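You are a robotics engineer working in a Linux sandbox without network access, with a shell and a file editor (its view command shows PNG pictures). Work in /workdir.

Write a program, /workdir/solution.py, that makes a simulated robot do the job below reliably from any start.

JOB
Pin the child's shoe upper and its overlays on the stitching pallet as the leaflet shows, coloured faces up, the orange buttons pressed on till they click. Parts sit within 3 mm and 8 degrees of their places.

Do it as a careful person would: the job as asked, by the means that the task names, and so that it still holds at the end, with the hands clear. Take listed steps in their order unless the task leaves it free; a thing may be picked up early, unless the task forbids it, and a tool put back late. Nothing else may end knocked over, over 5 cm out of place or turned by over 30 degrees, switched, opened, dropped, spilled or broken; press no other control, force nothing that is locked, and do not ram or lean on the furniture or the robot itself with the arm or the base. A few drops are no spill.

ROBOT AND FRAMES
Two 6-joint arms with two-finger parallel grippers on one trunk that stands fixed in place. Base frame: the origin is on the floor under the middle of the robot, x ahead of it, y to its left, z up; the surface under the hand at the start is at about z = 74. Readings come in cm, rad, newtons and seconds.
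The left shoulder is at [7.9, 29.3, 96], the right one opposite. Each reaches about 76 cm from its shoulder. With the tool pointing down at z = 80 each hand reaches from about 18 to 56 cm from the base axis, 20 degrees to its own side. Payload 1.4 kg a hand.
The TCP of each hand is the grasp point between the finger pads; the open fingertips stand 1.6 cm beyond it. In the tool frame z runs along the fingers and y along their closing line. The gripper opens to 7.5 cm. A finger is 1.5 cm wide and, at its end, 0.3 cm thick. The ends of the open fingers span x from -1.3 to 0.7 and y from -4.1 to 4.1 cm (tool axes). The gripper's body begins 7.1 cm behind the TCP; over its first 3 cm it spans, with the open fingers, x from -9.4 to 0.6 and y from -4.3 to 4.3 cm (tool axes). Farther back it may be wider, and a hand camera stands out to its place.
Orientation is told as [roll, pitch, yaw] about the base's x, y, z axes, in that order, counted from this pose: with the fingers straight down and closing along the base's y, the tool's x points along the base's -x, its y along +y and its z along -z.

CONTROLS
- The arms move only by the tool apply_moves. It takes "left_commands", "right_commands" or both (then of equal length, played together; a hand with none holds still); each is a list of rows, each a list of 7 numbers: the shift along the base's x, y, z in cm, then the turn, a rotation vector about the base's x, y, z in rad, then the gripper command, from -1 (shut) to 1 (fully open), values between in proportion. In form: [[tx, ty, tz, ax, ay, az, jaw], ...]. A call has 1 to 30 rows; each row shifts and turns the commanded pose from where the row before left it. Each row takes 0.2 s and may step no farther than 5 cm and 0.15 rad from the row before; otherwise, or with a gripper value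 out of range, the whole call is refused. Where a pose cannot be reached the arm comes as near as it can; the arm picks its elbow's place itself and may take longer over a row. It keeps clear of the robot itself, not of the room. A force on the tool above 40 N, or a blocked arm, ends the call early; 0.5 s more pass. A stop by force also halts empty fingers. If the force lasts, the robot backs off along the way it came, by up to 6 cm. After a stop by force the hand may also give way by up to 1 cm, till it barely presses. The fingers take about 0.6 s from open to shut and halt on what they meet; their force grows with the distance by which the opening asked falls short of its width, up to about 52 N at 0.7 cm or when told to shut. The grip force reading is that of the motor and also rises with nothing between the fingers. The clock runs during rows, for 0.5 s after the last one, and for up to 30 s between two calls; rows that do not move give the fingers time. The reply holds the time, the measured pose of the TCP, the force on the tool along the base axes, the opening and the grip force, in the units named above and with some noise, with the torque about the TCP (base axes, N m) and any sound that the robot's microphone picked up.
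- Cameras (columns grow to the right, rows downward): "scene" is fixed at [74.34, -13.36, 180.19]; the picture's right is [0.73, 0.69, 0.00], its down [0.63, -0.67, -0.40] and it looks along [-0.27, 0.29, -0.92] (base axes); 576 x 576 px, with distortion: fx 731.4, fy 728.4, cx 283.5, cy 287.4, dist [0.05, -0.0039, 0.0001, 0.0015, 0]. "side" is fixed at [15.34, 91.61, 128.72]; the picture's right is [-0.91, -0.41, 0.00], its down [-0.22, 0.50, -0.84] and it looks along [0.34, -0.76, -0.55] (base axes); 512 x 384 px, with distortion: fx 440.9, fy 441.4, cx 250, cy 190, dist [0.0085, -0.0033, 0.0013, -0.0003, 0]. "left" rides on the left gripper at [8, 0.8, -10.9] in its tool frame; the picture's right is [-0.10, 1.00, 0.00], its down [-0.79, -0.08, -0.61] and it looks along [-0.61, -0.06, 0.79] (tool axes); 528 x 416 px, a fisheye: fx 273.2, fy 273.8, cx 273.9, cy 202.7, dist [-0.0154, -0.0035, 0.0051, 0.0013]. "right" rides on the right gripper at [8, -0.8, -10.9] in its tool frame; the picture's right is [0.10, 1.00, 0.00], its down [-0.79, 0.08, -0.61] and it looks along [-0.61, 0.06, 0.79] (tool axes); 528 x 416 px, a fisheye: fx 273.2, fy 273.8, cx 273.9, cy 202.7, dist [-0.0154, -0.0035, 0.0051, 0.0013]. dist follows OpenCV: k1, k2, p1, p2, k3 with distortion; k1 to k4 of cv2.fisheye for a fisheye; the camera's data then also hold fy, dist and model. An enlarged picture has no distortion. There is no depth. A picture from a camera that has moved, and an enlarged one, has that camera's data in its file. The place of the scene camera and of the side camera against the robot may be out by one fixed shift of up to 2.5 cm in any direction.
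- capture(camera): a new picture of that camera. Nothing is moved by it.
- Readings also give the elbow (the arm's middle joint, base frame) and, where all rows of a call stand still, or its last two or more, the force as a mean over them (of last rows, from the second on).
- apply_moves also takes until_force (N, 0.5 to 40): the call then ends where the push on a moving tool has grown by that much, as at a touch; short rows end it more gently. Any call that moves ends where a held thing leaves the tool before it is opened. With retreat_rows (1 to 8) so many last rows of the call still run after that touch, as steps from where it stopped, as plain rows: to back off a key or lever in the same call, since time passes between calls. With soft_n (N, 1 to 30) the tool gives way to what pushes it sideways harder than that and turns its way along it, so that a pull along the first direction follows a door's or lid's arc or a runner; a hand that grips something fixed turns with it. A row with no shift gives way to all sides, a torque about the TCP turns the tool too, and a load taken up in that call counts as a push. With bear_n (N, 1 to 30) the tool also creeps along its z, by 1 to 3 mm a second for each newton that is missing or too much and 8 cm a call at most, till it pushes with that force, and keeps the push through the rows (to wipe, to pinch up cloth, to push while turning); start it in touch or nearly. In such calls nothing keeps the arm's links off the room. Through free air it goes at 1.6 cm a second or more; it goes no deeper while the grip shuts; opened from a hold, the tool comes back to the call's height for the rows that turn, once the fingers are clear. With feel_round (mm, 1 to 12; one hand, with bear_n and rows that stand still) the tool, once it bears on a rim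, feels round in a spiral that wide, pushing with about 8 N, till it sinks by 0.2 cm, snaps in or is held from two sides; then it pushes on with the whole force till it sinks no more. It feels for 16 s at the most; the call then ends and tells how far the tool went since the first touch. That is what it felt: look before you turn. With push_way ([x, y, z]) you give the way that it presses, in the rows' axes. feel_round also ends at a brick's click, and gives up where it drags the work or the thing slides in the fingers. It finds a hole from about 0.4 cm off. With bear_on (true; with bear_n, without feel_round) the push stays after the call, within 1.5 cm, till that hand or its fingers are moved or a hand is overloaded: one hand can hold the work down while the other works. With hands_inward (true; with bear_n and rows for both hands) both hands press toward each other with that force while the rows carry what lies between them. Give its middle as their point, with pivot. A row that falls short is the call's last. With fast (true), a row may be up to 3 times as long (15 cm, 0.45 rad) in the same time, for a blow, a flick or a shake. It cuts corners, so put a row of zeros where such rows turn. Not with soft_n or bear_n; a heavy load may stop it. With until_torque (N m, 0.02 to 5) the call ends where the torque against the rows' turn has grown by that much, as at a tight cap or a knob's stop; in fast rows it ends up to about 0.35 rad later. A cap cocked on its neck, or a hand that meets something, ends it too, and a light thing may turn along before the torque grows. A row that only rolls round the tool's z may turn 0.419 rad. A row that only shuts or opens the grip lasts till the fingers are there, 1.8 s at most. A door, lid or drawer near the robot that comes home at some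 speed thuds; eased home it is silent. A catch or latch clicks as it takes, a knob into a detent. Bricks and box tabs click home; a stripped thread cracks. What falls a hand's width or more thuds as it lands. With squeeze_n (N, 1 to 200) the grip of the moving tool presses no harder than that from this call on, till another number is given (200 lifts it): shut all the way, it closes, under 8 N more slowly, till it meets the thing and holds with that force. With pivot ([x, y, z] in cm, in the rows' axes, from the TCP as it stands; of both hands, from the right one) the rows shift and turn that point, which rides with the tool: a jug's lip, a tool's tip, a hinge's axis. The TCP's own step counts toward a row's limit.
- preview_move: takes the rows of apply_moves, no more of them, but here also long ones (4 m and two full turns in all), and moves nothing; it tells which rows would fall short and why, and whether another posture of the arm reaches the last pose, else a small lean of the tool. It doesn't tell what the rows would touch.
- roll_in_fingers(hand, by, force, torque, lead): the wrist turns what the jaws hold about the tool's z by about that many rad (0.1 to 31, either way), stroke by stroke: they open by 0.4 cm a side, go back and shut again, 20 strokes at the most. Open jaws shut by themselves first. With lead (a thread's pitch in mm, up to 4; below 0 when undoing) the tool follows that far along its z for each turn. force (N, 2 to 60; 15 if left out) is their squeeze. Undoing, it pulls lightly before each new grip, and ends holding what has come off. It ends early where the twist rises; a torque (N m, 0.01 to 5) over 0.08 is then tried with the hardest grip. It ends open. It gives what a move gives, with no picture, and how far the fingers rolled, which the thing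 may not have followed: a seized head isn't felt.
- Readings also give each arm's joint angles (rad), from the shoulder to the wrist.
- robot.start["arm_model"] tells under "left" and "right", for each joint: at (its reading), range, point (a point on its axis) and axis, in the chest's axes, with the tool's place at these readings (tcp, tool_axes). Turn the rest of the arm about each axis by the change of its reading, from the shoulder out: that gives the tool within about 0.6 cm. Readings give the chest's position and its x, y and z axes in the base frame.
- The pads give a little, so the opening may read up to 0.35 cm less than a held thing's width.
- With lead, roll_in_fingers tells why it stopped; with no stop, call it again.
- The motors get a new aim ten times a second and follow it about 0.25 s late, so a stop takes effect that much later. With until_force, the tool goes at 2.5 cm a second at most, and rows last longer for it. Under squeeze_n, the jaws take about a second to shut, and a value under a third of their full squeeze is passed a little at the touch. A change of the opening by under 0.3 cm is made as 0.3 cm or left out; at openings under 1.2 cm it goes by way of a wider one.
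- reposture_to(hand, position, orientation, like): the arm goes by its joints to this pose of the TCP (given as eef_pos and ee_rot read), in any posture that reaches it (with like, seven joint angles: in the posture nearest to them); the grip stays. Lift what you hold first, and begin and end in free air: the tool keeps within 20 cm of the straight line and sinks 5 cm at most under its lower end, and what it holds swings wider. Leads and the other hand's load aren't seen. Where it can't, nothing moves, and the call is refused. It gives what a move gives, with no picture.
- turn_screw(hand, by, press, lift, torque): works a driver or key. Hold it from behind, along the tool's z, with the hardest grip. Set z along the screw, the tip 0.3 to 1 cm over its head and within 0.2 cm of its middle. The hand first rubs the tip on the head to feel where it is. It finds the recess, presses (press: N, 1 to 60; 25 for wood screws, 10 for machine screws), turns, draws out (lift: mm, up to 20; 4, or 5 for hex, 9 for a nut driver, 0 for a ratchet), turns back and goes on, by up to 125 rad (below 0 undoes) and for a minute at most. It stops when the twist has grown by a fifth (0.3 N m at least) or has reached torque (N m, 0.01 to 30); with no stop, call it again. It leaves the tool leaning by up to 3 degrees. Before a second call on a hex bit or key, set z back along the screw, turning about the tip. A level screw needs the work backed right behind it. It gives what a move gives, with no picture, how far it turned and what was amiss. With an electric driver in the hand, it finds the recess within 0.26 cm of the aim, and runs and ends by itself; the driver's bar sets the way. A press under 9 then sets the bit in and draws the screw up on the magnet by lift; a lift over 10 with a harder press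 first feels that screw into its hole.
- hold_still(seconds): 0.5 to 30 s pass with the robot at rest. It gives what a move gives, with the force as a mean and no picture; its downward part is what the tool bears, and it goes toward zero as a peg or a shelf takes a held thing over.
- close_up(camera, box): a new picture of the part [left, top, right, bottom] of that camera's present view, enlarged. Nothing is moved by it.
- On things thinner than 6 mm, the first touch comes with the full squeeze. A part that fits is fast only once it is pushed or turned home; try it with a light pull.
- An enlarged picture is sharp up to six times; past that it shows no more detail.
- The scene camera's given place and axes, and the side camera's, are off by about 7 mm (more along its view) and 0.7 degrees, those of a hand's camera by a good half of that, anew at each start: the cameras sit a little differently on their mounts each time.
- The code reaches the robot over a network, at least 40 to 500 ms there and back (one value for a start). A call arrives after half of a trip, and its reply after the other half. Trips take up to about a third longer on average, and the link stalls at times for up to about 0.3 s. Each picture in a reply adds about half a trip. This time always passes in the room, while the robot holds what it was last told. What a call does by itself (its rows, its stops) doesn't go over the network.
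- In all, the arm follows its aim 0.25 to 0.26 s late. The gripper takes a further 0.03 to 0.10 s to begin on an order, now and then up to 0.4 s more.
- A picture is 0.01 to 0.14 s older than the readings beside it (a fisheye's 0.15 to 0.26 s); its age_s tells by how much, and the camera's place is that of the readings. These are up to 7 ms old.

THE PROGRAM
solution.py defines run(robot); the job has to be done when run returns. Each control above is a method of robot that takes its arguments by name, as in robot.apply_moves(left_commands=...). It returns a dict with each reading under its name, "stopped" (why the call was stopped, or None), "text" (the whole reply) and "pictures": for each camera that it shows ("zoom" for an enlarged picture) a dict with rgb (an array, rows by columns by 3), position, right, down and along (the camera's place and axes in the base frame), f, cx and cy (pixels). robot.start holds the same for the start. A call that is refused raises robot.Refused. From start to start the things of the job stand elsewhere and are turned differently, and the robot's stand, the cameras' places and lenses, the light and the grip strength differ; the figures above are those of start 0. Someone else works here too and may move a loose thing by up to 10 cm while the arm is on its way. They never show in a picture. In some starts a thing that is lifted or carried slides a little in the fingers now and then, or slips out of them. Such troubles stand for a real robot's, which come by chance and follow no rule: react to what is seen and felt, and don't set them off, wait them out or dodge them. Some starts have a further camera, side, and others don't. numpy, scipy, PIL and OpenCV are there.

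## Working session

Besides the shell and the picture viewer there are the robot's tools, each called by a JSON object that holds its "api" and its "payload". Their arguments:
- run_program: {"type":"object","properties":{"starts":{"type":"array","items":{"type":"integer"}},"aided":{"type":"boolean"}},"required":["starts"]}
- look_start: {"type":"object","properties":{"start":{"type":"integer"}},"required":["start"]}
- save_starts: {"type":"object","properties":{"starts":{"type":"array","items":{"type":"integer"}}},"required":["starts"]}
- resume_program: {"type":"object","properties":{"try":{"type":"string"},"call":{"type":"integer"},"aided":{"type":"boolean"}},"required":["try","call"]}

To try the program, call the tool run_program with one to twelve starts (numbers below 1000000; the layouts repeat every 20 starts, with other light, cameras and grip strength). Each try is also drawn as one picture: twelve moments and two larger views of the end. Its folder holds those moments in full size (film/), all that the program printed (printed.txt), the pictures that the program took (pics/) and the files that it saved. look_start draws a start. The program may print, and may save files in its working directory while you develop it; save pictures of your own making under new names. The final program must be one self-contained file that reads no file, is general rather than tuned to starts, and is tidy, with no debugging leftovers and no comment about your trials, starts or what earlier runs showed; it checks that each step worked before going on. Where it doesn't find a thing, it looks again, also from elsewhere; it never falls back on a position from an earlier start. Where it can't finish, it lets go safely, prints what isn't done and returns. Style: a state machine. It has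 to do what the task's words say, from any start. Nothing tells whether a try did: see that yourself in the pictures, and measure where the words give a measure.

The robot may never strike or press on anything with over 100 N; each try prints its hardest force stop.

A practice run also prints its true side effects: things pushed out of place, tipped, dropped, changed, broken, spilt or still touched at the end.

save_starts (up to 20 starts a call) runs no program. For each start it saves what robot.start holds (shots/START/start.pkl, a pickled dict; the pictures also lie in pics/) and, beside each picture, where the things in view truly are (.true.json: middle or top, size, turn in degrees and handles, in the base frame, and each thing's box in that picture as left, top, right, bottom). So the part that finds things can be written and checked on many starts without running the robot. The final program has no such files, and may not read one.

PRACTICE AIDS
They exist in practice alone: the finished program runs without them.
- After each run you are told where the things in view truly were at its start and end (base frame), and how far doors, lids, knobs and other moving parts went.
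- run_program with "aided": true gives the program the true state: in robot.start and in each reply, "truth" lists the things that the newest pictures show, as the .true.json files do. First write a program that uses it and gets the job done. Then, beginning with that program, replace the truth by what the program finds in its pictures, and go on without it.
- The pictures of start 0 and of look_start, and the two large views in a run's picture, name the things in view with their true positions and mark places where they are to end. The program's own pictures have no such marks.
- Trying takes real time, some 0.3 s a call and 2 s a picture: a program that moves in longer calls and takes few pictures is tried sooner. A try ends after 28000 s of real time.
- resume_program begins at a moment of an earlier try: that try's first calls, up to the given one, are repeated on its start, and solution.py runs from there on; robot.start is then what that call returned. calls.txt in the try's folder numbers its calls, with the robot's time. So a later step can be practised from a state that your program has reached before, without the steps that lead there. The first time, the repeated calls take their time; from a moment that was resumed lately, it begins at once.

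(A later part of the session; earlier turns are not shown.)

```bash
cd /workdir; wc -l src/*.py; cat src/vision.py
```

```text
    68 src/dev.py
    37 src/exp_base.py
   224 src/hand.py
   562 src/job.py
   162 src/kin.py
   170 src/plan.py
   145 src/shapes.py
    33 src/shapes_old.py
   498 src/vision.py
   336 src/vision_old.py
  2235 total


# ---------------------------------------------------------------- pictures

def logs(rgb):
    v = np.log(rgb + 6.0)
    return v[..., 1], v[..., 0] - v[..., 1], v[..., 2] - v[..., 1]


def green(rgb):
    _, r, b = logs(rgb)
    return -r - 0.5 * b


def red(rgb):
    _, r, b = logs(rgb)
    return r + 0.8 * b


def blue(rgb):
    _, r, b = logs(rgb)
    return b - r


def orange(rgb):
    _, r, b = logs(rgb)
    return 0.7 * r - b


def white(rgb):
    g, _, b = logs(rgb)
    return 0.6 * g + 1.2 * b


def dark(rgb):
    g, _, b = logs(rgb)
    return b - 0.4 * g


def slate(rgb):
    g, _, b = logs(rgb)
    return b - 0.22 * g


class View:
    """One picture with its lens model and the camera's stated place."""

    def __init__(self, picture):
        self.rgb = picture["rgb"].astype(np.float32)
        self.size = np.array(self.rgb.shape[1::-1])
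        axes = np.array([picture["right"], picture["down"], picture["along"]]).T
        self.place = pose(Rotation.from_matrix(axes).as_matrix(), picture["position"])
        self.focal = np.array([picture["f"], picture.get("fy", picture["f"])])
        self.centre = np.array([picture["cx"], picture["cy"]]) - 0.5
        self.fisheye = picture.get("model") == "fisheye"
        self.dist = np.array(picture.get("dist", np.zeros(5)), float)
        self.hidden = np.zeros(self.rgb.shape[:2], np.uint8)
        self.hidden[cv2.blur(self.rgb.max(axis=2), (3, 3)) < 3] = 1

    def project(self, points):
        """Pixels of points given in the camera's frame."""
        k = self.dist
        if self.fisheye:
            r = np.hypot(points[..., 0], points[..., 1]) + 1e-9
            t = np.arctan2(r, points[..., 2])
            s = np.minimum(t, 1.3) ** 2
            xy = points[..., :2] * (t * (1 + s * (k[0] + s * (k[1] + s * (k[2] + s * k[3])))) / r)[..., None]
        else:
            x, y = np.moveaxis(points[..., :2] / np.maximum(points[..., 2:], 0.1), -1, 0)
            s = np.minimum(x * x + y * y, 1.0)
            gain = 1 + s * (k[0] + s * (k[1] + s * k[4]))
            xy = np.stack([x * gain + 2 * k[2] * x * y + k[3] * (s + 2 * x * x),
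                           y * gain + 2 * k[3] * x * y + k[2] * (s + 2 * y * y)], -1)
        return xy * self.focal + self.centre

    def rays(self, pixels):
        """Unit directions, in the camera's frame, of pixels."""
        pixels = np.asarray(pixels, float)
        flat = (pixels - self.centre) / self.focal
        for _ in range(6):
            if self.fisheye:
                t = np.linalg.norm(flat, axis=-1, keepdims=True) + 1e-9
                rays = np.concatenate([flat * np.sin(t) / t, np.cos(t)], -1)
            else:
                rays = unit(np.concatenate([flat, np.ones_like(flat[..., :1])], -1))
            flat = flat + (pixels - self.project(rays)) / self.focal
        return rays

    def colours(self, pixels):
        return cv2.remap(self.rgb, pixels.astype(np.float32), None, cv2.INTER_LINEAR, borderMode=cv2.BORDER_REPLICATE)

    def shows(self, pixels, border=3):
        inside = np.all((pixels >= border) & (pixels <= self.size - 1 - border), axis=-1)
        at = np.clip(np.rint(pixels), 0, self.size - 1).astype(int)
        return inside & (self.hidden[at[..., 1], at[..., 0]] == 0)

    def hide(self, outline, grow):
        """Marks what lies behind a closed outline, given in the camera's frame, as not to be searched."""
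        pixels = np.rint(np.clip(self.project(outline), -4000, 4000)).astype(np.int32)
        cv2.fillPoly(self.hidden, [pixels], 1)
        cv2.polylines(self.hidden, [pixels], True, 1, 2 + int(2 * grow * self.scale(outline.mean(axis=0))))

    def hide_solid(self, corners, grow):
        """The same for a small convex body."""
        hull = cv2.convexHull(self.project(corners).astype(np.float32), returnPoints=False)
        self.hide(corners[hull[:, 0]], grow)

    def copy(self):
        twin = copy.copy(self)
        twin.hidden = self.hidden.copy()
        return twin

    def scale(self, point):
        """Pixels per cm at a point given in the camera's frame."""
        return self.focal[0] / np.linalg.norm(point)


# ---------------------------------------------------------------- marks that a model is matched by

def ring(centre, radius, count=16):
    angles = np.arange(count) * 2 * math.pi / count
    return np.asarray(centre, float) + radius * np.c_[np.cos(angles), np.sin(angles)]


def at_height(points, z):
    return np.c_[points, np.full(len(points), z)]


def spread(corners, step, closed=True):
    """Evenly spaced points along a polyline, with the normals on its right-hand side."""
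    corners = np.asarray(corners, float)
    path = np.vstack([corners, corners[:1]]) if closed else corners
    sides = np.diff(path, axis=0)
    ends = np.r_[0, np.cumsum(np.linalg.norm(sides, axis=1))]
    count = max(int(round(ends[-1] / step)), 2)
    along = (np.arange(count) + 0.5) * ends[-1] / count
    side = unit(sides[np.searchsorted(ends, along) - 1])
    points = np.stack([np.interp(along, ends, column) for column in path.T], -1)
    return points, np.c_[side[:, 1], -side[:, 0]]


def peak_offset(values, index):
    """Sub-sample place of each row's peak at `index`."""
    rows = np.arange(len(values))
    index = np.clip(index, 1, values.shape[1] - 2)
    a, b, c = values[rows, index - 1], values[rows, index], values[rows, index + 1]
    return index + np.clip(0.5 * (a - c) / np.minimum(a - 2 * b + c, -1e-6), -1, 1)


class Edge:
    """An anticlockwise outline where the colour `tone` ends; `thick` is the depth of its side wall.

    A step in brightness counts as well, with the weight `stark`.
    """

    fine, stark = False, 0.0

    def __init__(self, corners, z, thick, tone, step, contrast=0.12, sigma=0.5, closed=True):
        points, normals = spread(corners, step, closed)
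        self.points, self.normals = at_height(points, z), at_height(normals, 0)
        self.thick, self.tone, self.contrast, self.sigma = thick, tone, contrast, sigma

    def silhouette(self, eye):
        """Samples of the outline seen from `eye`: points, directions along and across it, and the top's edge."""
        facing = np.sum((eye - self.points) * self.normals, axis=1) > 0
        return self.points - np.outer(facing, UP) * self.thick, np.cross(UP, self.normals), self.normals, self.points

    def profiles(self, view, T, reach):
        """The visible samples, and the steps across them at which colours are compared."""
        points, along, across, top = self.silhouette(inverse(T)[:3, 3])
        pixels = view.project(carry(T, points))
        along, across, top = (view.project(carry(T, p)) - pixels for p in (points + 0.01 * along, points + 0.01 * across, top))
        normals = unit(along[:, ::-1] * [1, -1] + 1e-12)
        normals *= np.sign(np.sum(normals * across, axis=1, keepdims=True))
        seen = view.shows(pixels) & view.shows(pixels + 2 * normals) & view.shows(pixels - 2 * normals)
        steps = np.arange(-2 * int(reach + 4), 2 * int(reach + 4) + 1) / 2.0
        return points[seen], pixels[seen], normals[seen], -np.sum(top * normals, axis=1)[seen], steps

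    @staticmethod
    def across(view, pixels, normals, steps):
        line = pixels[:, None] + normals[:, None] * steps[None, :, None]
        side = normals[:, None, ::-1] * [1, -1]
        return sum(view.colours(line + k * side) for k in (-1, 0, 1)) / 3, view.shows(line, 1)

    def match(self, view, T, reach):
        points, pixels, normals, wall, steps = self.profiles(view, T, reach)
        if not len(points):
            return None
        rgb, seen = self.across(view, pixels, normals, steps)
        width = 2.0 if reach < 8 else 3.5
        fall, shade = (-gaussian_filter1d(c, width, axis=1, order=1) * width * 2.5 for c in (self.tone(rgb), logs(rgb)[0]))
        if self.stark:
            fall = np.maximum(fall, self.stark * np.abs(shade))
        score = np.tanh(fall / (3 * self.contrast))
        if self.thick:
            inner = np.clip(np.arange(len(steps)) - np.rint(2 * wall)[:, None].astype(int), 0, len(steps) - 1)
            score += 0.4 * np.tanh(np.take_along_axis(shade, inner, 1) / 0.3) * (wall[:, None] > 3) * (score > 0.2)
        score = np.where(seen & (np.abs(steps) <= reach), score * (1 - 0.35 * (steps / reach) ** 2), -1)
        best = np.argmax(score, axis=1)
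        slope = np.linalg.norm(gaussian_filter1d(rgb, 1.6, axis=1, order=1), axis=2)
        near = np.abs(np.arange(len(steps)) - best[:, None]) <= 3
        place = peak_offset(slope, np.argmax(slope * near, axis=1))
        found = fall[np.arange(len(best)), best] > self.contrast
        return Matches(view, points, pixels + normals * (steps[0] + place / 2)[:, None], normals, found, self.sigma)


class LooseEdge(Edge):
    """The outline of something with a little play, of use only in pictures too coarse to show the play."""

    def match(self, view, T, reach):
        return super().match(view, T, reach) if view.fisheye else None


class Drum(Edge):
    """The outline of a cylinder whose top edge is rounded off."""

    def __init__(self, radius, height, rounding, tone, contrast, stark=0.0):
        super().__init__(ring((0, 0), radius, 64), 0.0, 0.0, tone, 2 * math.pi * radius / 64, contrast)
        self.radius, self.height, self.rounding, self.stark = radius, height, rounding, stark

    def silhouette(self, eye):
        out = self.normals
        sight = eye - self.radius * out + self.rounding * UP
        facing = np.sum(sight * out, axis=1)
        bulge = unit(out * abs(sight[0, 2]) + np.outer(np.maximum(-facing, 0), UP))
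        top = (self.radius - self.rounding) * out + self.rounding * (bulge - UP)
        ends = np.where(((facing > 0) == (sight[0, 2] > 0))[:, None], self.radius * out - self.height * UP, top)
        half = math.acos(min(1.0, self.radius / np.linalg.norm(eye[:2])))
        sides = np.repeat([turn([0, 0, math.atan2(eye[1], eye[0]) + a])[:, 0] for a in (-half, half)], 10, 0)
        walls = self.radius * sides - np.outer(np.tile(np.linspace(self.rounding, self.height, 12)[1:-1], 2), UP)
        points = np.vstack([ends, walls])
        return points, np.vstack([np.cross(UP, out), np.tile(UP, (20, 1))]), np.vstack([out, sides]), points


class Rim(Edge):
    """A hole's or an eyelet's rim, which may be lighter or darker than what surrounds it."""

    fine = True

    def __init__(self, centres, radius, z, sigma=0.5):
        circle = ring((0, 0), 1.0, 12)
        self.points = at_height(np.vstack([np.add(c, radius * circle) for c in centres]), z)
        self.normals = at_height(np.tile(circle, (len(centres), 1)), 0)
        self.thick, self.sigma, self.radius = 0.0, sigma, radius

    def match(self, view, T, reach):
        points, pixels, normals, _, steps = self.profiles(view, T, reach)
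        if not len(points) or view.scale(carry(T, points[0])) * self.radius < 7:
            return None
        rgb, _ = self.across(view, pixels, normals, steps)
        slope = np.linalg.norm(gaussian_filter1d(rgb, 1.6, axis=1, order=1), axis=2)
        best = np.argmax(np.sqrt(slope) * np.maximum(1 - 0.7 * (steps / reach) ** 2, 0), axis=1)
        found = slope[np.arange(len(best)), best] > 2.0
        return Matches(view, points, pixels + normals * (steps[0] + peak_offset(slope, best) / 2)[:, None], normals, found, self.sigma)


class Line(Edge):
    """A thin white printed line."""

    def __init__(self, corners, z, step, width):
        super().__init__(corners, z, 0.0, None, step, sigma=0.4)
        self.width = width

    def match(self, view, T, reach):
        points, pixels, normals, _, steps = self.profiles(view, T, reach + 3)
        if not len(points):
            return None
        rgb, seen = self.across(view, pixels, normals, steps)
        light = rgb[..., 0] + rgb[..., 2] + 12
        half = max(1.0, 0.5 * self.width * view.scale(carry(T, points.mean(axis=0))))
        core = gaussian_filter1d(light, 1.4 * half, axis=1)
        gap = int(round(2 * half + 4))
        ridge = np.log(core / np.maximum(np.roll(core, gap, 1), np.roll(core, -gap, 1)))
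        score = np.where(seen & (np.abs(steps) <= reach), np.tanh(ridge / 0.3) * (1 - 0.35 * (steps / reach) ** 2), -1)
        best = np.argmax(score, axis=1)
        near = np.abs(np.arange(len(steps)) - best[:, None]) <= 2
        place = peak_offset(core, np.argmax(core * near, axis=1))
        found = ridge[np.arange(len(best)), best] > 0.07
        return Matches(view, points, pixels + normals * (steps[0] + place / 2)[:, None], normals, found, self.sigma)


class Tips:
    """The flat tips of upright pins: a bright spot tells where a pin is sideways, its far rim where it ends."""

    fine = True

    def __init__(self, points, radius, sigma=0.35):
        self.points, self.radius, self.sigma = np.asarray(points, float), radius, sigma

    def bright_spot(self, view, pixel, axes, reach):
        half = int(2.2 * np.linalg.norm(axes, 2) + 3)
        grid = np.dstack(np.meshgrid(*[np.arange(-half, half + 0.1, 0.5)] * 2))
        r = np.sqrt(np.einsum("...i,ij,...j", grid, np.linalg.inv(axes.T @ axes + 1.2 * np.eye(2)), grid))
        disc, halo = np.clip(1.25 - r, 0, 0.5), np.clip(0.45 - np.abs(r - 1.6), 0, 1)
        span = half + int(reach) + 2
        light = view.colours(pixel + np.dstack(np.meshgrid(*[np.arange(-span, span + 0.1, 0.5)] * 2))).min(axis=2) + 6
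        inner, outer = (cv2.matchTemplate(light, (k / k.sum()).astype(np.float32), cv2.TM_CCORR) for k in (disc, halo))
        gain = inner - outer
        i, j = np.unravel_index(np.argmax(gain), gain.shape)
        place = np.array([peak_offset(gain[i:i + 1], np.array([j]))[0], peak_offset(gain.T[j:j + 1], np.array([i]))[0]])
        found = inner[i, j] > 1.15 * outer[i, j] and 0 < min(i, j) and max(i, j) < len(gain) - 1
        return pixel + (place - (len(gain) - 1) / 2) / 2, found

    def match(self, view, T, reach):
        rows = []
        for point in self.points:
            rim = point + self.radius * unit((point - inverse(T)[:3, 3]) * [1, 1, 0])
            pixel, *near = view.project(carry(T, point + self.radius * np.vstack([np.zeros(3), np.eye(3)])))
            if not view.shows(pixel + ring((0, 0), 3, 4)).all():
                continue
            axes, along = np.array(near[:2]) - pixel, unit(near[2] - pixel)
            spot, found = self.bright_spot(view, pixel, axes, reach)
            steps = np.arange(-3, 2 * np.linalg.norm(axes, 2) + 4, 0.5)
            fall = -gaussian_filter1d(view.colours((spot + np.outer(steps, along))[None]).min(axis=2), 1.2, axis=1, order=1)
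            end = spot + along * (steps[0] + peak_offset(fall, np.argmax(fall, axis=1))[0] / 2)
            rows += [(point, spot, along[::-1] * [1, -1], found), (rim, end, along, found)]
        return Matches(view, *map(np.array, zip(*rows)), self.sigma) if rows else None


class Matches:
    """Model points and where a picture shows them, along one direction each."""

    def __init__(self, view, points, pixels, normals, found, sigma):
        self.view, self.sigma, self.tried = view, sigma, len(points)
        self.points, self.pixels, self.normals = points[found], pixels[found], normals[found]

    def misses(self, T):
        return np.sum((self.view.project(carry(T, self.points)) - self.pixels) * self.normals, axis=1)


class Fit:
    """The pose, in a camera's frame, at which a model's marks agree best with that camera's pictures.

    `slack` tells how far the guess may be out, in cm along and radians about the model's own axes;
    marks are looked for up to `within` cm from where the guess puts them.
    """

    def __init__(self, views, marks, guess, slack, within, pivot=(0.0, 0.0, 0.0)):
        self.marks, self.guess, self.slack, self.pivot = marks, guess, np.asarray(slack, float), np.asarray(pivot, float)
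        self.change = np.zeros(6)
        self.spread = np.diag(self.slack ** 2)
        self.refine(views, within)

    @property
    def pose(self):
        return self.pose_at(self.change)

    def pose_at(self, change):
        R = turn(change[3:])
        return self.guess @ pose(R, change[:3] + self.pivot - R @ self.pivot)

    def refine(self, views, within):
        reaches = np.array([within * view.scale(carry(self.pose, self.pivot)) for view in views])
        while True:
            reaches = np.clip(reaches, 2.0, 60.0)
            T = self.pose
            found = [(mark, mark.match(view, T, reach), reach) for view, reach in zip(views, reaches)
                     for mark in self.marks if reach <= 5 or not mark.fine]
            self.matches = [(mark, m) for mark, m, _ in found if m is not None]
            self.settle([(m, reach) for _, m, reach in found if m is not None and len(m.points)])
            if reaches.max() <= 2.0:
                return
            reaches *= 0.55

    def settle(self, groups):
        if not groups:
            return
        reach, sigma = np.repeat([(reach, m.sigma) for m, reach in groups], [len(m.points) for m, _ in groups], 0).T

        def misses(change):
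            T = self.pose_at(change)
            return np.concatenate([m.misses(T) for m, _ in groups])

        miss = misses(self.change)
        J = np.stack([misses(self.change + 1e-4 * e) - miss for e in np.eye(6)], 1) / 1e-4
        for part in (1.0, 0.7, 0.5, 0.35, 0.25, 0.25):
            weight = (1 + (miss / np.maximum(part * reach, 0.8)) ** 2) ** -2 / (sigma * reach / 2) ** 2
            self.spread = np.linalg.inv(J.T @ (J * weight[:, None]) + np.diag(self.slack ** -2))
            self.change = self.change - self.spread @ (J.T @ (weight * miss) + self.change / self.slack ** 2)
            miss = misses(self.change)

    def agreeing(self, only=None):
        """How many of the visible samples agree with the pose, and how many were visible."""
        groups = [m for mark, m in self.matches if only is None or mark in only]
        return sum(int(np.sum(np.abs(m.misses(self.pose)) < 1.3)) for m in groups), sum(m.tried for m in groups)

    def share(self, only=None):
        good, tried = self.agreeing(only)
        return good / (tried + 4)

    def merit(self):
        good, tried = self.agreeing()
        return good - 0.4 * tried

    def doubt(self, point):
        """Standard error, in cm, of a model point's place."""
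        J = np.c_[np.eye(3), np.cross(np.eye(3), np.asarray(point) - self.pivot).T]
        return math.sqrt(np.trace(J @ self.spread @ J.T))


def search(view, camera, kind, middle, span, count):
    """The likeliest level poses of a kind of thing up to `span` cm from `middle`, the best first."""
    pitch = kind.pitch
    rim = int(kind.radius / pitch) + 2
    half = np.ceil(np.broadcast_to(span, 2) / pitch).astype(int)
    x, y = np.meshgrid(*[middle[k] + pitch * np.arange(-half[k] - rim, half[k] + rim + 1) for k in (0, 1)], indexing="ij")
    local = carry(inverse(camera), np.dstack([x, y, np.full_like(x, middle[2])]))
    pixels = view.project(local)
    seen = cv2.erode(np.uint8(view.shows(pixels, 1) & (local[..., 2] > 1)), np.ones((3, 3)))
    slope = np.array(np.gradient(cv2.GaussianBlur(kind.tone(view.colours(pixels)), (0, 0), 1.2))) * 3.3
    slope = np.float32(slope * seen / np.hypot(np.hypot(*slope), 2 * kind.contrast))
    points, normals = spread(kind.outline, kind.length / 44)
    yaws = np.linspace(0, 2 * math.pi / kind.symmetry, 1 + int(2 * math.pi / kind.symmetry * kind.radius / (1.6 * pitch)), False)
    scores = np.zeros((len(yaws), *(2 * half + 1)), np.float32)
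    for score, yaw in zip(scores, yaws):
        R = turn([0, 0, yaw])[:2, :2]
        for (i, j), normal in zip(np.rint(points @ R.T / pitch).astype(int) + rim, np.float32(normals @ R.T)):
            window = slope[:, i:i + score.shape[0], j:j + score.shape[1]]
            score -= normal[0] * window[0] + normal[1] * window[1]
    best, poses = scores.max(axis=0) / len(points), []
    while len(poses) < count and best.max() > 0.2:
        i, j = np.unravel_index(np.argmax(best), best.shape)
        poses.append(flat_pose(x[i + rim, j + rim], y[i + rim, j + rim], middle[2], yaws[np.argmax(scores[:, i, j])]))
        cv2.circle(best, (int(j), int(i)), int(max(1.5, kind.radius / 3) / pitch), 0, -1)
    return poses


class BareTable:
    """A map of how much empty table top there is round each point, from a picture of the whole bench."""

    PITCH, CORNER, SHAPE = 0.25, np.array([18.0, -36.0]), (248, 360)

    def __init__(self, view, camera, height, known):
        """`known` are points (x, y) most of which lie on the bare top."""
        grid = self.CORNER + self.PITCH * np.dstack(np.indices(self.SHAPE))
        pixels = view.project(carry(inverse(camera), np.dstack([grid, np.full(self.SHAPE, height)])))
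        g, r, b = logs(cv2.GaussianBlur(view.colours(pixels), (0, 0), 1.0))
        at = self.cells(known)
        g, r, b = (c - np.median(c[at]) for c in (g, r, b))
        plain = np.hypot(*np.gradient(g)) < 0.05
        like = (np.abs(r) < 0.06) & (np.abs(b + 0.5 * r) < 0.06) & (g > -0.8) & plain & view.shows(pixels)
        labels = cv2.connectedComponents(cv2.morphologyEx(np.uint8(like), cv2.MORPH_OPEN, np.ones((3, 3))), connectivity=4)[1]
        bare = np.isin(labels, np.flatnonzero(np.bincount(labels[at]) > 4)) & (labels > 0)
        self.map = cv2.distanceTransform(np.pad(np.uint8(bare), 1), cv2.DIST_L2, 5)[1:-1, 1:-1] * self.PITCH
        self.away = cv2.distanceTransform(np.uint8(~bare), cv2.DIST_L2, 5) * self.PITCH

    def cells(self, points):
        index = np.clip(np.rint((points[..., :2] - self.CORNER) / self.PITCH), 0, np.array(self.SHAPE) - 1).astype(int)
        return index[..., 0], index[..., 1]

    def room(self, points):
        """The least distance from the points in each row to anything but bare table."""
        return self.map[self.cells(points)].min(axis=-1)

    def distance(self, point):
        """How far a point is from the nearest bare table."""
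        return self.away[self.cells(point)]

    def spots(self, kind, height, near, within):
        """Level poses, up to `within` cm from a point, at which a thing fits."""
        shape = np.vstack([at_height(spread(kind.outline, 0.6)[0], 0), kind.inside])
        centres = self.CORNER + self.PITCH * np.argwhere(self.map[::2, ::2] > 0) * 2
        centres = centres[np.linalg.norm(centres - near, axis=1) < within]
        spots = []
        for yaw in np.arange(0, 2 * math.pi, math.pi / 12):
            T = flat_pose(0, 0, height, yaw) @ pose(p=-shape.mean(axis=0))
            margin = self.room(centres[:, None] + carry(T, shape)[:, :2])
            while len(margin) and margin.max() > 0.2:
                k = np.argmax(margin)
                spots.append(shifted(T, (*centres[k], 0)))
                margin[np.linalg.norm(centres - centres[k], axis=1) < 3.5] = 0
        return np.reshape(spots, (-1, 4, 4))


class Camera:
    """One of the robot's cameras, fixed at the pose `camera`."""

    def __init__(self, robot, name):
        self.robot, self.name = robot, name

    def view(self, reply):
        return View(next(iter(reply["pictures"].values())))

    def look(self):
        return self.view(self.robot.capture(camera=self.name))

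    def zoom(self, wide, points):
        """An enlarged picture of points given in the camera's frame."""
        pixels = wide.project(points)
        half = min(max(44, 0.55 * np.ptp(pixels, axis=0).max() + 10), wide.size.min() / 2)
        middle = np.clip((pixels.min(axis=0) + pixels.max(axis=0)) / 2, half, wide.size - half)
        return self.view(self.robot.close_up(camera=self.name, box=[int(v) for v in (*(middle - half), *(middle + half))]))

    def sharpen(self, wide, fit, kind):
        """Refines a fit in an enlarged picture; returns both pictures."""
        views = [wide, self.zoom(wide, carry(fit.pose, np.vstack(kind.rims)))]
        fit.refine(views, max(0.15, 4 / wide.scale(fit.pose[:3, 3])))
        return views
```

```bash
cd /workdir; cat src/shapes.py; cat tools/ed.py tools/final.sh tools/build.sh
```

```text
# ---------------------------------------------------------------- the things of the job (cm)
# A thing's frame lies in its top face. The toe of the pallet, the vamp and the toe cap points along -y.

ROUND = 12


def mirrored(half):
    return np.array(half + [(-x, y) for x, y in reversed(half)])


class Kind:
    """A sort of thing: its shape, how it shows in a picture and where it can be pinched.

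    A grip is the middle between the fingers, the heading of their closing line, the width there and a cost.
    `tapered` grips are those on edges that are not parallel.
    """

    def __init__(self, name, outline, thick, tone, contrast, pitch, symmetry=1, holes=(), eyes=(), grips=(), tapered=(), edge=None):
        self.name, self.outline, self.thick, self.tone, self.contrast = name, np.array(outline), thick, tone, contrast
        self.pitch, self.symmetry, self.grips, self.tapered = pitch, symmetry, [*grips, *tapered], tapered
        self.holes, self.middle = at_height(np.reshape(holes, (-1, 2)), -thick), -UP * thick / 2
        self.radius = np.linalg.norm(self.outline, axis=1).max()
        self.length = cv2.arcLength(np.float32(outline), True)
        grid = np.reshape(np.mgrid[-12:12:1.2, -12:12:1.2], (2, -1)).T
        self.inside = at_height([p for p in grid if cv2.pointPolygonTest(np.float32(outline), tuple(p), False) > 0], 0)
        self.edge = edge or Edge(outline, 0.0, thick, tone, self.length / 110, contrast)
        self.marks = [self.edge] + [Rim(centres, radius, 0.0) for centres, radius in eyes]
        self.rims = [at_height(spread(outline, 0.3)[0], z) for z in (0.0, -thick)]

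    def covers(self, place, other):
        """Whether a thing of this kind at one place leaves no room for the middle of another."""
        point = (inverse(levelled(place)) @ other)[:2, 3]
        return cv2.pointPolygonTest(np.float32(self.outline), tuple(point), True) > -0.9

    def alike(self, place):
        """The poses in which the thing looks just as it does at this place."""
        return [place @ flat_pose(0, 0, 0, 2 * math.pi * k / self.symmetry) for k in range(self.symmetry)]

    def nearest_alike(self, place, like):
        turned = yaw_of(inverse(place) @ like)
        step = 2 * math.pi / self.symmetry
        return place @ flat_pose(0, 0, 0, turned if self.symmetry == ROUND else step * round(turned / step))


PINS = np.array([(0.0, -7.19), (-4.715, -5.58), (4.715, -5.58), (-3.02, 0.345), (3.02, 0.345), (-2.595, 6.34),
                 (2.595, 6.34), (-5.48, 5.0), (5.48, 5.0), (-7.655, 4.69), (7.655, 4.69)])
PIN_HEIGHT, HOLE_RADIUS = 1.39, 0.26
TOE_HOLES, PANEL_HOLES = [(0.0, 0.0), (-4.715, 1.6), (4.715, 1.6)], [(0.0, -1.1), (0.0, 1.1)]
EYELETS = [(x, 0.0) for x in (-3.0, -1.5, 0.0, 1.5, 3.0)]

PALLET = Kind("pallet", mirrored([(11.78, -11.78), (11.78, 11.78)]), 1.0, green, 0.08, 0.5, symmetry=4)
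VAMP = Kind(
    "vamp",
    np.vstack([(-0.76, 0.0), mirrored([
        (-1.335, 0.42), (-1.515, 1.14), (-1.405, 1.85), (-1.235, 2.5), (-0.73, 4.06), (-0.44, 5.24), (-0.33, 6.11),
        (-0.37, 6.77), (-0.61, 7.585), (-0.97, 8.235), (-1.365, 8.81), (-2.59, 9.52), (-3.22, 9.71), (-3.88, 9.76),
        (-4.635, 9.68), (-7.19, 9.13), (-9.58, 8.74), (-9.75, 8.63), (-9.81, 8.4), (-8.715, 3.67), (-7.835, -0.5),
        (-7.55, -1.64), (-7.02, -3.39), (-6.6, -4.62), (-6.03, -5.81), (-5.325, -6.855), (-4.415, -7.745),
        (-3.24, -8.385), (-1.955, -8.655), (-0.62, -8.74)])]),
    0.38, slate, 0.07, 0.4, holes=PINS,
    grips=[((4.55, 0.48), -12.5, 6.82, 0.0), ((-4.56, 0.32), 12.5, 6.76, 0.0)])
TOE_CAP = Kind(
    "toe cap",
    mirrored([(0.62, -1.55), (1.95, -1.46), (3.23, -1.19), (4.4, -0.54), (5.31, 0.36), (6.01, 1.4), (6.58, 2.62),
              (7.08, 4.16), (7.05, 4.31), (6.92, 4.4), (6.05, 4.4), (5.94, 4.33), (5.62, 3.9), (5.15, 3.42),
              (4.62, 2.98), (4.04, 2.61), (3.55, 2.36), (2.9, 2.09), (2.05, 1.83), (1.3, 1.69), (0.4, 1.6)]),
    0.28, white, 0.08, 0.25, holes=TOE_HOLES, eyes=[(TOE_HOLES, HOLE_RADIUS)],
    grips=[((0.0, 0.03), 90.0, 3.17, 0.0), ((-2.0, 0.2), 79.0, 3.2, 0.3), ((2.0, 0.2), 101.0, 3.2, 0.3)],
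    tapered=[((side * x, y), 90 + side * angle, width, cost) for side in (-1, 1) for x, y, angle, width, cost in
             [(3.8, 0.8, 23.0, 3.15, 1.0), (5.0, 1.7, 33.0, 2.65, 2.5), (5.75, 2.6, 43.0, 2.1, 3.5), (6.0, 3.2, 68.0, 1.9, 4.5)]])
EYESTAY = Kind(
    "eyestay",
    mirrored([(3.5, -0.9), (3.73, -0.86), (3.92, -0.73), (4.05, -0.53), (4.1, -0.3), (4.1, 0.3), (4.05, 0.53),
              (3.92, 0.73), (3.73, 0.86), (3.5, 0.9)]),
    0.28, red, 0.15, 0.2, symmetry=2, holes=EYELETS[::4], eyes=[(EYELETS, 0.44)],
    grips=[((0.0, 0.0), 90.0, 1.8, 0.0), ((-1.5, 0.0), 90.0, 1.8, 1.5), ((1.5, 0.0), 90.0, 1.8, 1.5)])
PANEL = Kind(
    "side panel",
    mirrored([(1.1, -2.1), (1.27, -2.06), (1.4, -1.97), (1.49, -1.82), (2.54, 1.56), (2.55, 1.78), (2.45, 1.99),
              (2.29, 2.08), (2.15, 2.1)]),
    0.28, blue, 0.15, 0.2, holes=PANEL_HOLES, eyes=[(PANEL_HOLES, HOLE_RADIUS)],
    grips=[((0.0, 0.0), 90.0, 4.2, 0.0)], tapered=[((0.0, 1.67), 0.0, 5.1, 4.0)])
BUTTON = Kind("button", ring((0, 0), 1.0, 48), 1.33, orange, 0.2, 0.2, symmetry=ROUND, holes=[(0.0, 0.0)],
              grips=[((0.0, 0.0), angle, 2.0, 0.0) for angle in range(0, 180, 15)], edge=Drum(0.996, 1.33, 0.15, orange, 0.2))

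PRINTED_LINE = Line(VAMP.outline, 0.0, 0.4, 0.12)
PIN_TIPS = Tips(at_height(PINS, PIN_HEIGHT), 0.1)
PINNED_VAMP = LooseEdge(VAMP.outline, VAMP.thick, VAMP.thick, slate, 0.6, VAMP.contrast, sigma=0.8)


def button_pose(camera, views, fit):
    """The pose of a button that may also lie on its side or upside down, or None if the thing fitted is no button."""
    def score(rival, likely_tilt=0.15):
        place = camera @ rival.pose
        return rival.share() - 0.12 * (tilt_of(inverse(place) @ rested(place)) > likely_tilt)

    def colours(radius, z):
        return views[-1].colours(views[-1].project(carry(fit.pose, at_height(ring((0, 0), radius), z)))[None])

    if score(fit) < 0.8:
        middle = carry(camera @ fit.pose, BUTTON.middle)
        sides = [flat_pose(*middle, k * math.pi / 6) @ pose(turn([math.pi / 2, 0, 0])) @ pose(p=-BUTTON.middle) for k in range(12)]
        slack = [0.7, 0.7, 0.7, 0.03, 0.3, 0.03]
        fit = max([fit] + [Fit(views, BUTTON.marks, inverse(camera) @ T, slack, 0.5, BUTTON.middle) for T in sides], key=score)
    say("  button %.2f blue %.2f" % (score(fit), np.median(logs(colours(0.5, BUTTON.middle[2]))[2])), "axis", (camera @ fit.pose)[:3, 2], fit=fit)
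    if score(fit, 0.35) < 0.68 or np.median(logs(colours(0.5, BUTTON.middle[2]))[2]) > -0.28:
        return None
    facing = unit(inverse(fit.pose)[:3, 3] - BUTTON.middle)[2]
    centre, around = (colours(radius, -BUTTON.thick * (facing < 0))[..., 0] for radius in (0.13, 0.55))
    hole = np.percentile(centre, 25) < 0.7 * np.median(around)
    if abs(facing) > 0.3 and hole != (facing < 0):
        return fit.pose @ turned_about(np.eye(4), BUTTON.middle, (0, math.pi, 0))
    return fit.pose


def measure_pallet(eye, views, place, marks):
    """The pallet's fit, or None: it is looked for at `place`, then along the line of sight, then by its outline.

    `marks` begin with the outline.
    """
    guess = inverse(eye.camera) @ place
    near = np.clip(carry(inverse(place), eye.tool[:3, 3]) * [1, 1, 0], -8, 8)
    sight = unit((carry(place, near) - eye.camera[:3, 3]) * [1, 1, 0]) @ eye.camera[:3, :3]

    def along_sight(starts, shifts):
        return [Fit(views, marks, shifted(T, k * sight), [0.3] * 3 + [0.02] * 3, 0.35, near) for T in starts for k in shifts]

    def by_outline(starts):
        fits = [Fit(views, marks[:1], inverse(eye.camera) @ T, [1.0] * 3 + [0.05] * 3, 1.2) for T in starts]
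        return [PALLET.nearest_alike(fit.pose, guess) for fit in sorted(fits, key=Fit.share)[-2:]]

    def sound(fit, least):
        inner, visible = fit.agreeing(marks[1:])
        return fit.share(marks[:1]) > least + 0.2 and inner >= least * (visible - 6) and fit.doubt(near) < 0.045

    best = max(along_sight([guess], (0, -0.55, 0.55, -1.1, 1.1)), key=Fit.merit)
    if not sound(best, 0.55):
        best = max([best] + along_sight([guess] + by_outline([place]), np.arange(-3, 3.1, 0.6)), key=Fit.merit)
    if not sound(best, 0.4):
        found = by_outline(search(views[0], eye.camera, PALLET, place[:3, 3], 14, 4))
        best = max([best] + along_sight(found, (0, -0.55, 0.55)), key=Fit.merit)
    say(" pallet", (eye.camera @ best.pose)[:3, 3], [best.agreeing([m]) for m in marks], "doubt %.3f" % best.doubt(near), sound(best, 0.35), fit=best)
    return best if sound(best, 0.35) else None
def sub(f,a,b,n=1):
    s=open(f).read(); assert s.count(a)>=1,(f,a); assert n!=1 or s.count(a)==1,(f,a,s.count(a)); open(f,'w').write(s.replace(a,b))
K,V,S,H,P,J,D=['/workdir/src/%s.py'%n for n in 'kin vision shapes hand plan job dev'.split()]
#!/bin/bash
cd /workdir; cat src/kin.py src/vision.py src/shapes.py src/hand.py src/plan.py src/job.py | grep -v '^ *say(' > solution.py
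python3 -m py_compile solution.py && python3 -c "exec(open('solution.py').read())"; grep -n "say\|DEV" solution.py; wc -l solution.py
#!/bin/bash
cd /workdir; cat src/kin.py src/vision.py src/shapes.py src/hand.py src/plan.py src/job.py src/dev.py "$@" > solution.py; python3 -m py_compile solution.py && python3 -c "exec(open('solution.py').read())"
```

```bash
cd /workdir; cat src/plan.py
```

```text
# ---------------------------------------------------------------- choosing an arm, a grip and a way to the seat

def seat_between(first, second, z, turned=0.0):
    along = PINS[second] - PINS[first]
    return flat_pose(*(PINS[first] + along / 2), z, math.atan2(along[1], along[0]) + turned)


TABLE, LAYER = 74.0, VAMP.thick + PANEL.thick
STAGES = [(VAMP, [flat_pose(0, 0, VAMP.thick, 0)]),
          (TOE_CAP, [flat_pose(*PINS[0], LAYER, 0)]),
          (EYESTAY, [seat_between(3, 5, LAYER), seat_between(4, 6, LAYER)]),
          (PANEL, [seat_between(7, 9, LAYER, -math.pi / 2), seat_between(8, 10, LAYER, -math.pi / 2)]),
          (BUTTON, [flat_pose(*PINS[k], LAYER + BUTTON.thick, 0) for k in (0, 9, 10)])]
LEANS = {0: 0.0, 10: 0.1, 20: 0.4, 28: 1.0, 36: 2.5, 41: 6.0, 45: 14.0, 48: 22.0, 50: 28.0, 52: 34.0, 54: 40.0}
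TILT_ANGLES = np.repeat(np.arange(0, 0.41, 0.02), 24)[23:]
TILTS = np.array([pose(turn([angle * math.cos(k * math.pi / 12), angle * math.sin(k * math.pi / 12), 0]))
                  for k, angle in enumerate(TILT_ANGLES)])
TIPPING_LEANS = (-28, 40)
HOVER, REGRIP, NEVER = 6.0, 5.0, 1000.0


class Hold:
    """One way for one hand to pinch a kind of thing; `tool` is the tool's pose in the thing's frame.

    The finger tips go `dip` below the thing's top, and must not stand out below it by more than `overhang`.
    """

    def __init__(self, hand, kind, grip, flip, lean):
        middle, heading, self.width, cost = grip
        self.hand, self.kind, self.lean, self.cost = hand, kind, lean, cost + LEANS[lean]
        self.off_table = 15.0 * (grip in kind.tapered)
        self.dip, self.overhang = {VAMP: (0.56, 0.95), BUTTON: (0.9 if lean < 45 else 1.1, -0.1)}.get(kind, (0.4, 0.7))
        yaw = math.radians(heading - 90 + 180 * flip)
        R = tool_turn(yaw, math.radians(lean))
        ahead = np.interp(lean, [0, 10, 20, 30, 40], [0.75, 0.7, 0.65, 0.55, 0.4] if kind is BUTTON else [0.7, 0.65, 0.45, 0.25, 0.1])
        grip = flat_pose(*middle, -self.dip, yaw)
        self.tool = pose(R, carry(grip, (-ahead, 0, 0)) - R @ FINGER_CORNER)
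        self.fingers = carry(grip, [(x - ahead, side * (self.width / 2 + 0.8), 0) for x in (0, 0.7, 1.4) for side in (-1, 1)])

    def tips(self, tool):
        return carry(tool, FINGER_CORNER + np.outer([-0.5, 0.5], [0, self.width, 0]))

    def tilts(self, seats, tool):
        """For each seat, the least tilt of the held thing that brings it well within reach, and the tilt's angle.

        Only tilts are tried with which the holes get onto the pins before anything else touches down.
        """
        kind = self.kind
        low = np.vstack([kind.rims[1][::3], self.tips(tool) - 0.1 * UP])
        drop = carry_all(TILTS, kind.holes)[..., 2].max(axis=1) - carry_all(TILTS, low)[..., 2].min(axis=1)
        allowed = TILT_ANGLES < 0.05 if kind is BUTTON else (drop < self.overhang) | (TILT_ANGLES == 0)
        middle = kind.holes.mean(axis=0)
        tilts, angles = pose(p=middle) @ TILTS[allowed] @ pose(p=-middle), TILT_ANGLES[allowed]
        best = np.argmax(np.minimum(self.hand.room(seats[:, None] @ tilts @ tool), 1.0) - 3.0 * angles, axis=1)
        return tilts[best], angles[best]

    def strain(self, places):
        """For each place of the thing, a cost that grows as the arm nears its limits."""
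        tools = places @ self.tool
        room = np.minimum(self.hand.room(tools), self.hand.room(raised(tools, HOVER)) + 0.3)
        return np.where((room > 0.4) & (self.hand.clearance(tools) > 1.0), 4 / np.maximum(room, 0.4), NEVER)

    def pinning(self, seats, pallet):
        """For each seat, the cost of putting the thing on it."""
        tilts, angles = self.tilts(raised(seats, 1.0), self.tool)
        cost = self.cost + 1.5 * (self.strain(raised(seats, 1.0) @ tilts) + self.crowding(seats, pallet) + 15 * angles)
        if self.kind is BUTTON:
            cost += 1.0 * (self.lean == 0) + 12 / (1 + self.hand.sees(raised(seats, 1.0) @ self.tool, carry(pallet, PIN_TIPS.points))) ** 2
        return cost

    def crowding(self, places, pallet):
        """For each place, a cost for fingers that come down on a pin, on the pallet's edge or, on a taper, on the table,
        and for a camera that the thing's tilt brings near the table."""
        local = inverse(pallet) @ places
        fingers = carry_all(local, self.fingers)[..., :2]
        half = PALLET.outline.max()
        pin = np.linalg.norm(fingers[:, :, None] - PINS, axis=-1).min(axis=(1, 2)) < 0.9
        edge = (np.abs(local[:, :2, 3]).max(axis=1) > half) & (np.abs(fingers).max(axis=2).min(axis=1) < half + 0.4)
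        low = (carry_all(places @ self.tool, BULK[:1])[:, 0, 2] < TABLE + 4) & (self.lean < 45)
        return 8.0 * (pin | edge) + 30.0 * low + self.off_table * (places[:, 2, 3] < TABLE + self.kind.thick + 0.7)


class LevelHold(Hold):
    """The same pinch as `hold`, but with level fingers on a thing that lies tilted at `place`."""

    def __init__(self, hold, place):
        vars(self).update(vars(hold))
        level, edges = levelled(place) @ hold.tool, hold.tips(place @ hold.tool)
        self.dip += np.ptp(edges[:, 2])
        self.tool = inverse(place) @ shifted(level, (edges - hold.tips(level)).mean(axis=0) - UP * np.ptp(edges[:, 2]) / 2)


class TippingHold(Hold):
    """A pinch across a fallen button at `place`, at one end of the range over which the fingers can lean."""

    def __init__(self, hand, place, heading, lean):
        self.hand, self.kind, self.lean, self.width, self.dip, self.cost, self.off_table = hand, BUTTON, lean, 2.0, 1.5, 0.0, 0.0
        self.depth = 1.15 if tilt_of(place) < 2.3 else 1.55
        middle = carry(place, BUTTON.middle)
        self.tool = inverse(place) @ self.round(flat_pose(*middle, heading), lean)
        self.fingers = carry(inverse(place) @ flat_pose(*middle, heading), list(itertools.product((-0.7, 0, 0.7), (-1.8, 1.8), (0,))))

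    def round(self, middles, lean):
        """The tool's poses at this lean, for level poses that have the button's middle as their origin."""
        return middles @ pose(tool_turn(0, math.radians(lean))) @ pose(p=(-0.05, 0, -self.depth))


def holds_of(hands, kind):
    return [Hold(hand, kind, grip, flip, lean) for hand in hands for grip in kind.grips for flip in (0, 1) for lean in LEANS
            if lean < 45 or kind is BUTTON]


Move = collections.namedtuple("Move", "cost place hold goal seat")


def cheapest_move(kind, holds, places, seats, pallet, spots=(), awkward=0.0, regrip=False):
    """The next move of one of the things at `places`: onto a seat or, where a new grip is needed, to one of the spots.

    `awkward` has a further cost for each hold at each spot; with `regrip` the move has to end on a spot.
    """
    own = np.array([hold.cost + hold.off_table for hold in holds])
    take = np.array([hold.cost + hold.strain(np.array(places)) + hold.crowding(np.array(places), pallet) for hold in holds])
    if not len(spots):
        spots, awkward = np.array(places[:1]), NEVER
    rest = np.array([hold.strain(spots) for hold in holds]) + awkward
    moves = {}
    for j, seat in enumerate(seats):
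        goals = np.array(kind.alike(pallet @ seat))
        pin = np.array([hold.pinning(goals, pallet) for hold in holds])
        onward = pin.min(axis=1)
        for _ in range(2):
            put = rest + REGRIP + ((own + onward)[:, None] + rest).min(axis=0)
            onward = np.minimum(onward, put.min(axis=1))
        if regrip:
            pin, onward = pin + math.inf, put.min(axis=1)
        for i, place in enumerate(places):
            h = np.argmin(take[:, i] + onward)
            goal, to = (goals[np.argmin(pin[h])], seat) if pin[h].min() <= put[h].min() else (spots[np.argmin(put[h])], None)
            moves[i, j] = Move(min(take[h, i] + onward[h], NEVER), place, holds[h], goal, to)
    pairings = ([moves[pair] for pair in enumerate(order)] for order in itertools.permutations(range(len(seats)), len(places)))
    return min(min(pairings, key=lambda pairing: sum(move.cost for move in pairing)), key=lambda move: move.cost)


def fetching_move(kind, holds, place, *task):
    """The move that takes a tilted thing with level fingers and lays it flat on the table."""
    move = cheapest_move(kind, holds, [levelled(place)], *task, regrip=True)
    hold = LevelHold(move.hold, place)
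    goal = move.goal @ move.hold.tool @ inverse(hold.tool)
    return Move(move.cost, place, hold, raised(goal, TABLE - carry(goal, kind.rims[1])[:, 2].min()), None)


def tipping_move(hands, place, pallet, table, spots):
    """The move that takes a fallen button at one lean of the fingers and puts it down at another, so that it topples.

    A button that is upside down, or that can only be taken the wrong way round, needs further such moves.
    """
    axis, moves = place[:3, 2], []
    headings = math.atan2(axis[1], axis[0]) + np.arange(0, 6.2, math.pi if tilt_of(place) < 2.3 else math.pi / 6)
    middles = raised(spots, 1.05 - BUTTON.thick)
    for hand, heading, (first, last) in itertools.product(hands, headings, itertools.permutations(TIPPING_LEANS)):
        hold = TippingHold(hand, place, heading, first)
        goals = hold.round(middles, last) @ inverse(hold.tool)
        ends = hold.strain(goals) + hold.strain(hold.round(middles, first) @ inverse(hold.tool)).clip(0, 8) + 8.0 * (goals[:, 2, 2] < 0.5)
        ends += 6 / np.clip(table.room(spots[:, None, :3, 3]), 0.1, 4) + 3.0 * (table.room(carry_all(goals @ hold.tool, BULK[:1])) < 1)
        if len(goals):
            cost = hold.strain(place[None])[0] + hold.crowding(place[None], pallet)[0] + ends.min()
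            moves.append(Move(cost, place, hold, goals[np.argmin(ends)], None))
    return min(moves, key=lambda move: move.cost, default=Move(NEVER, place, None, None, None))
```

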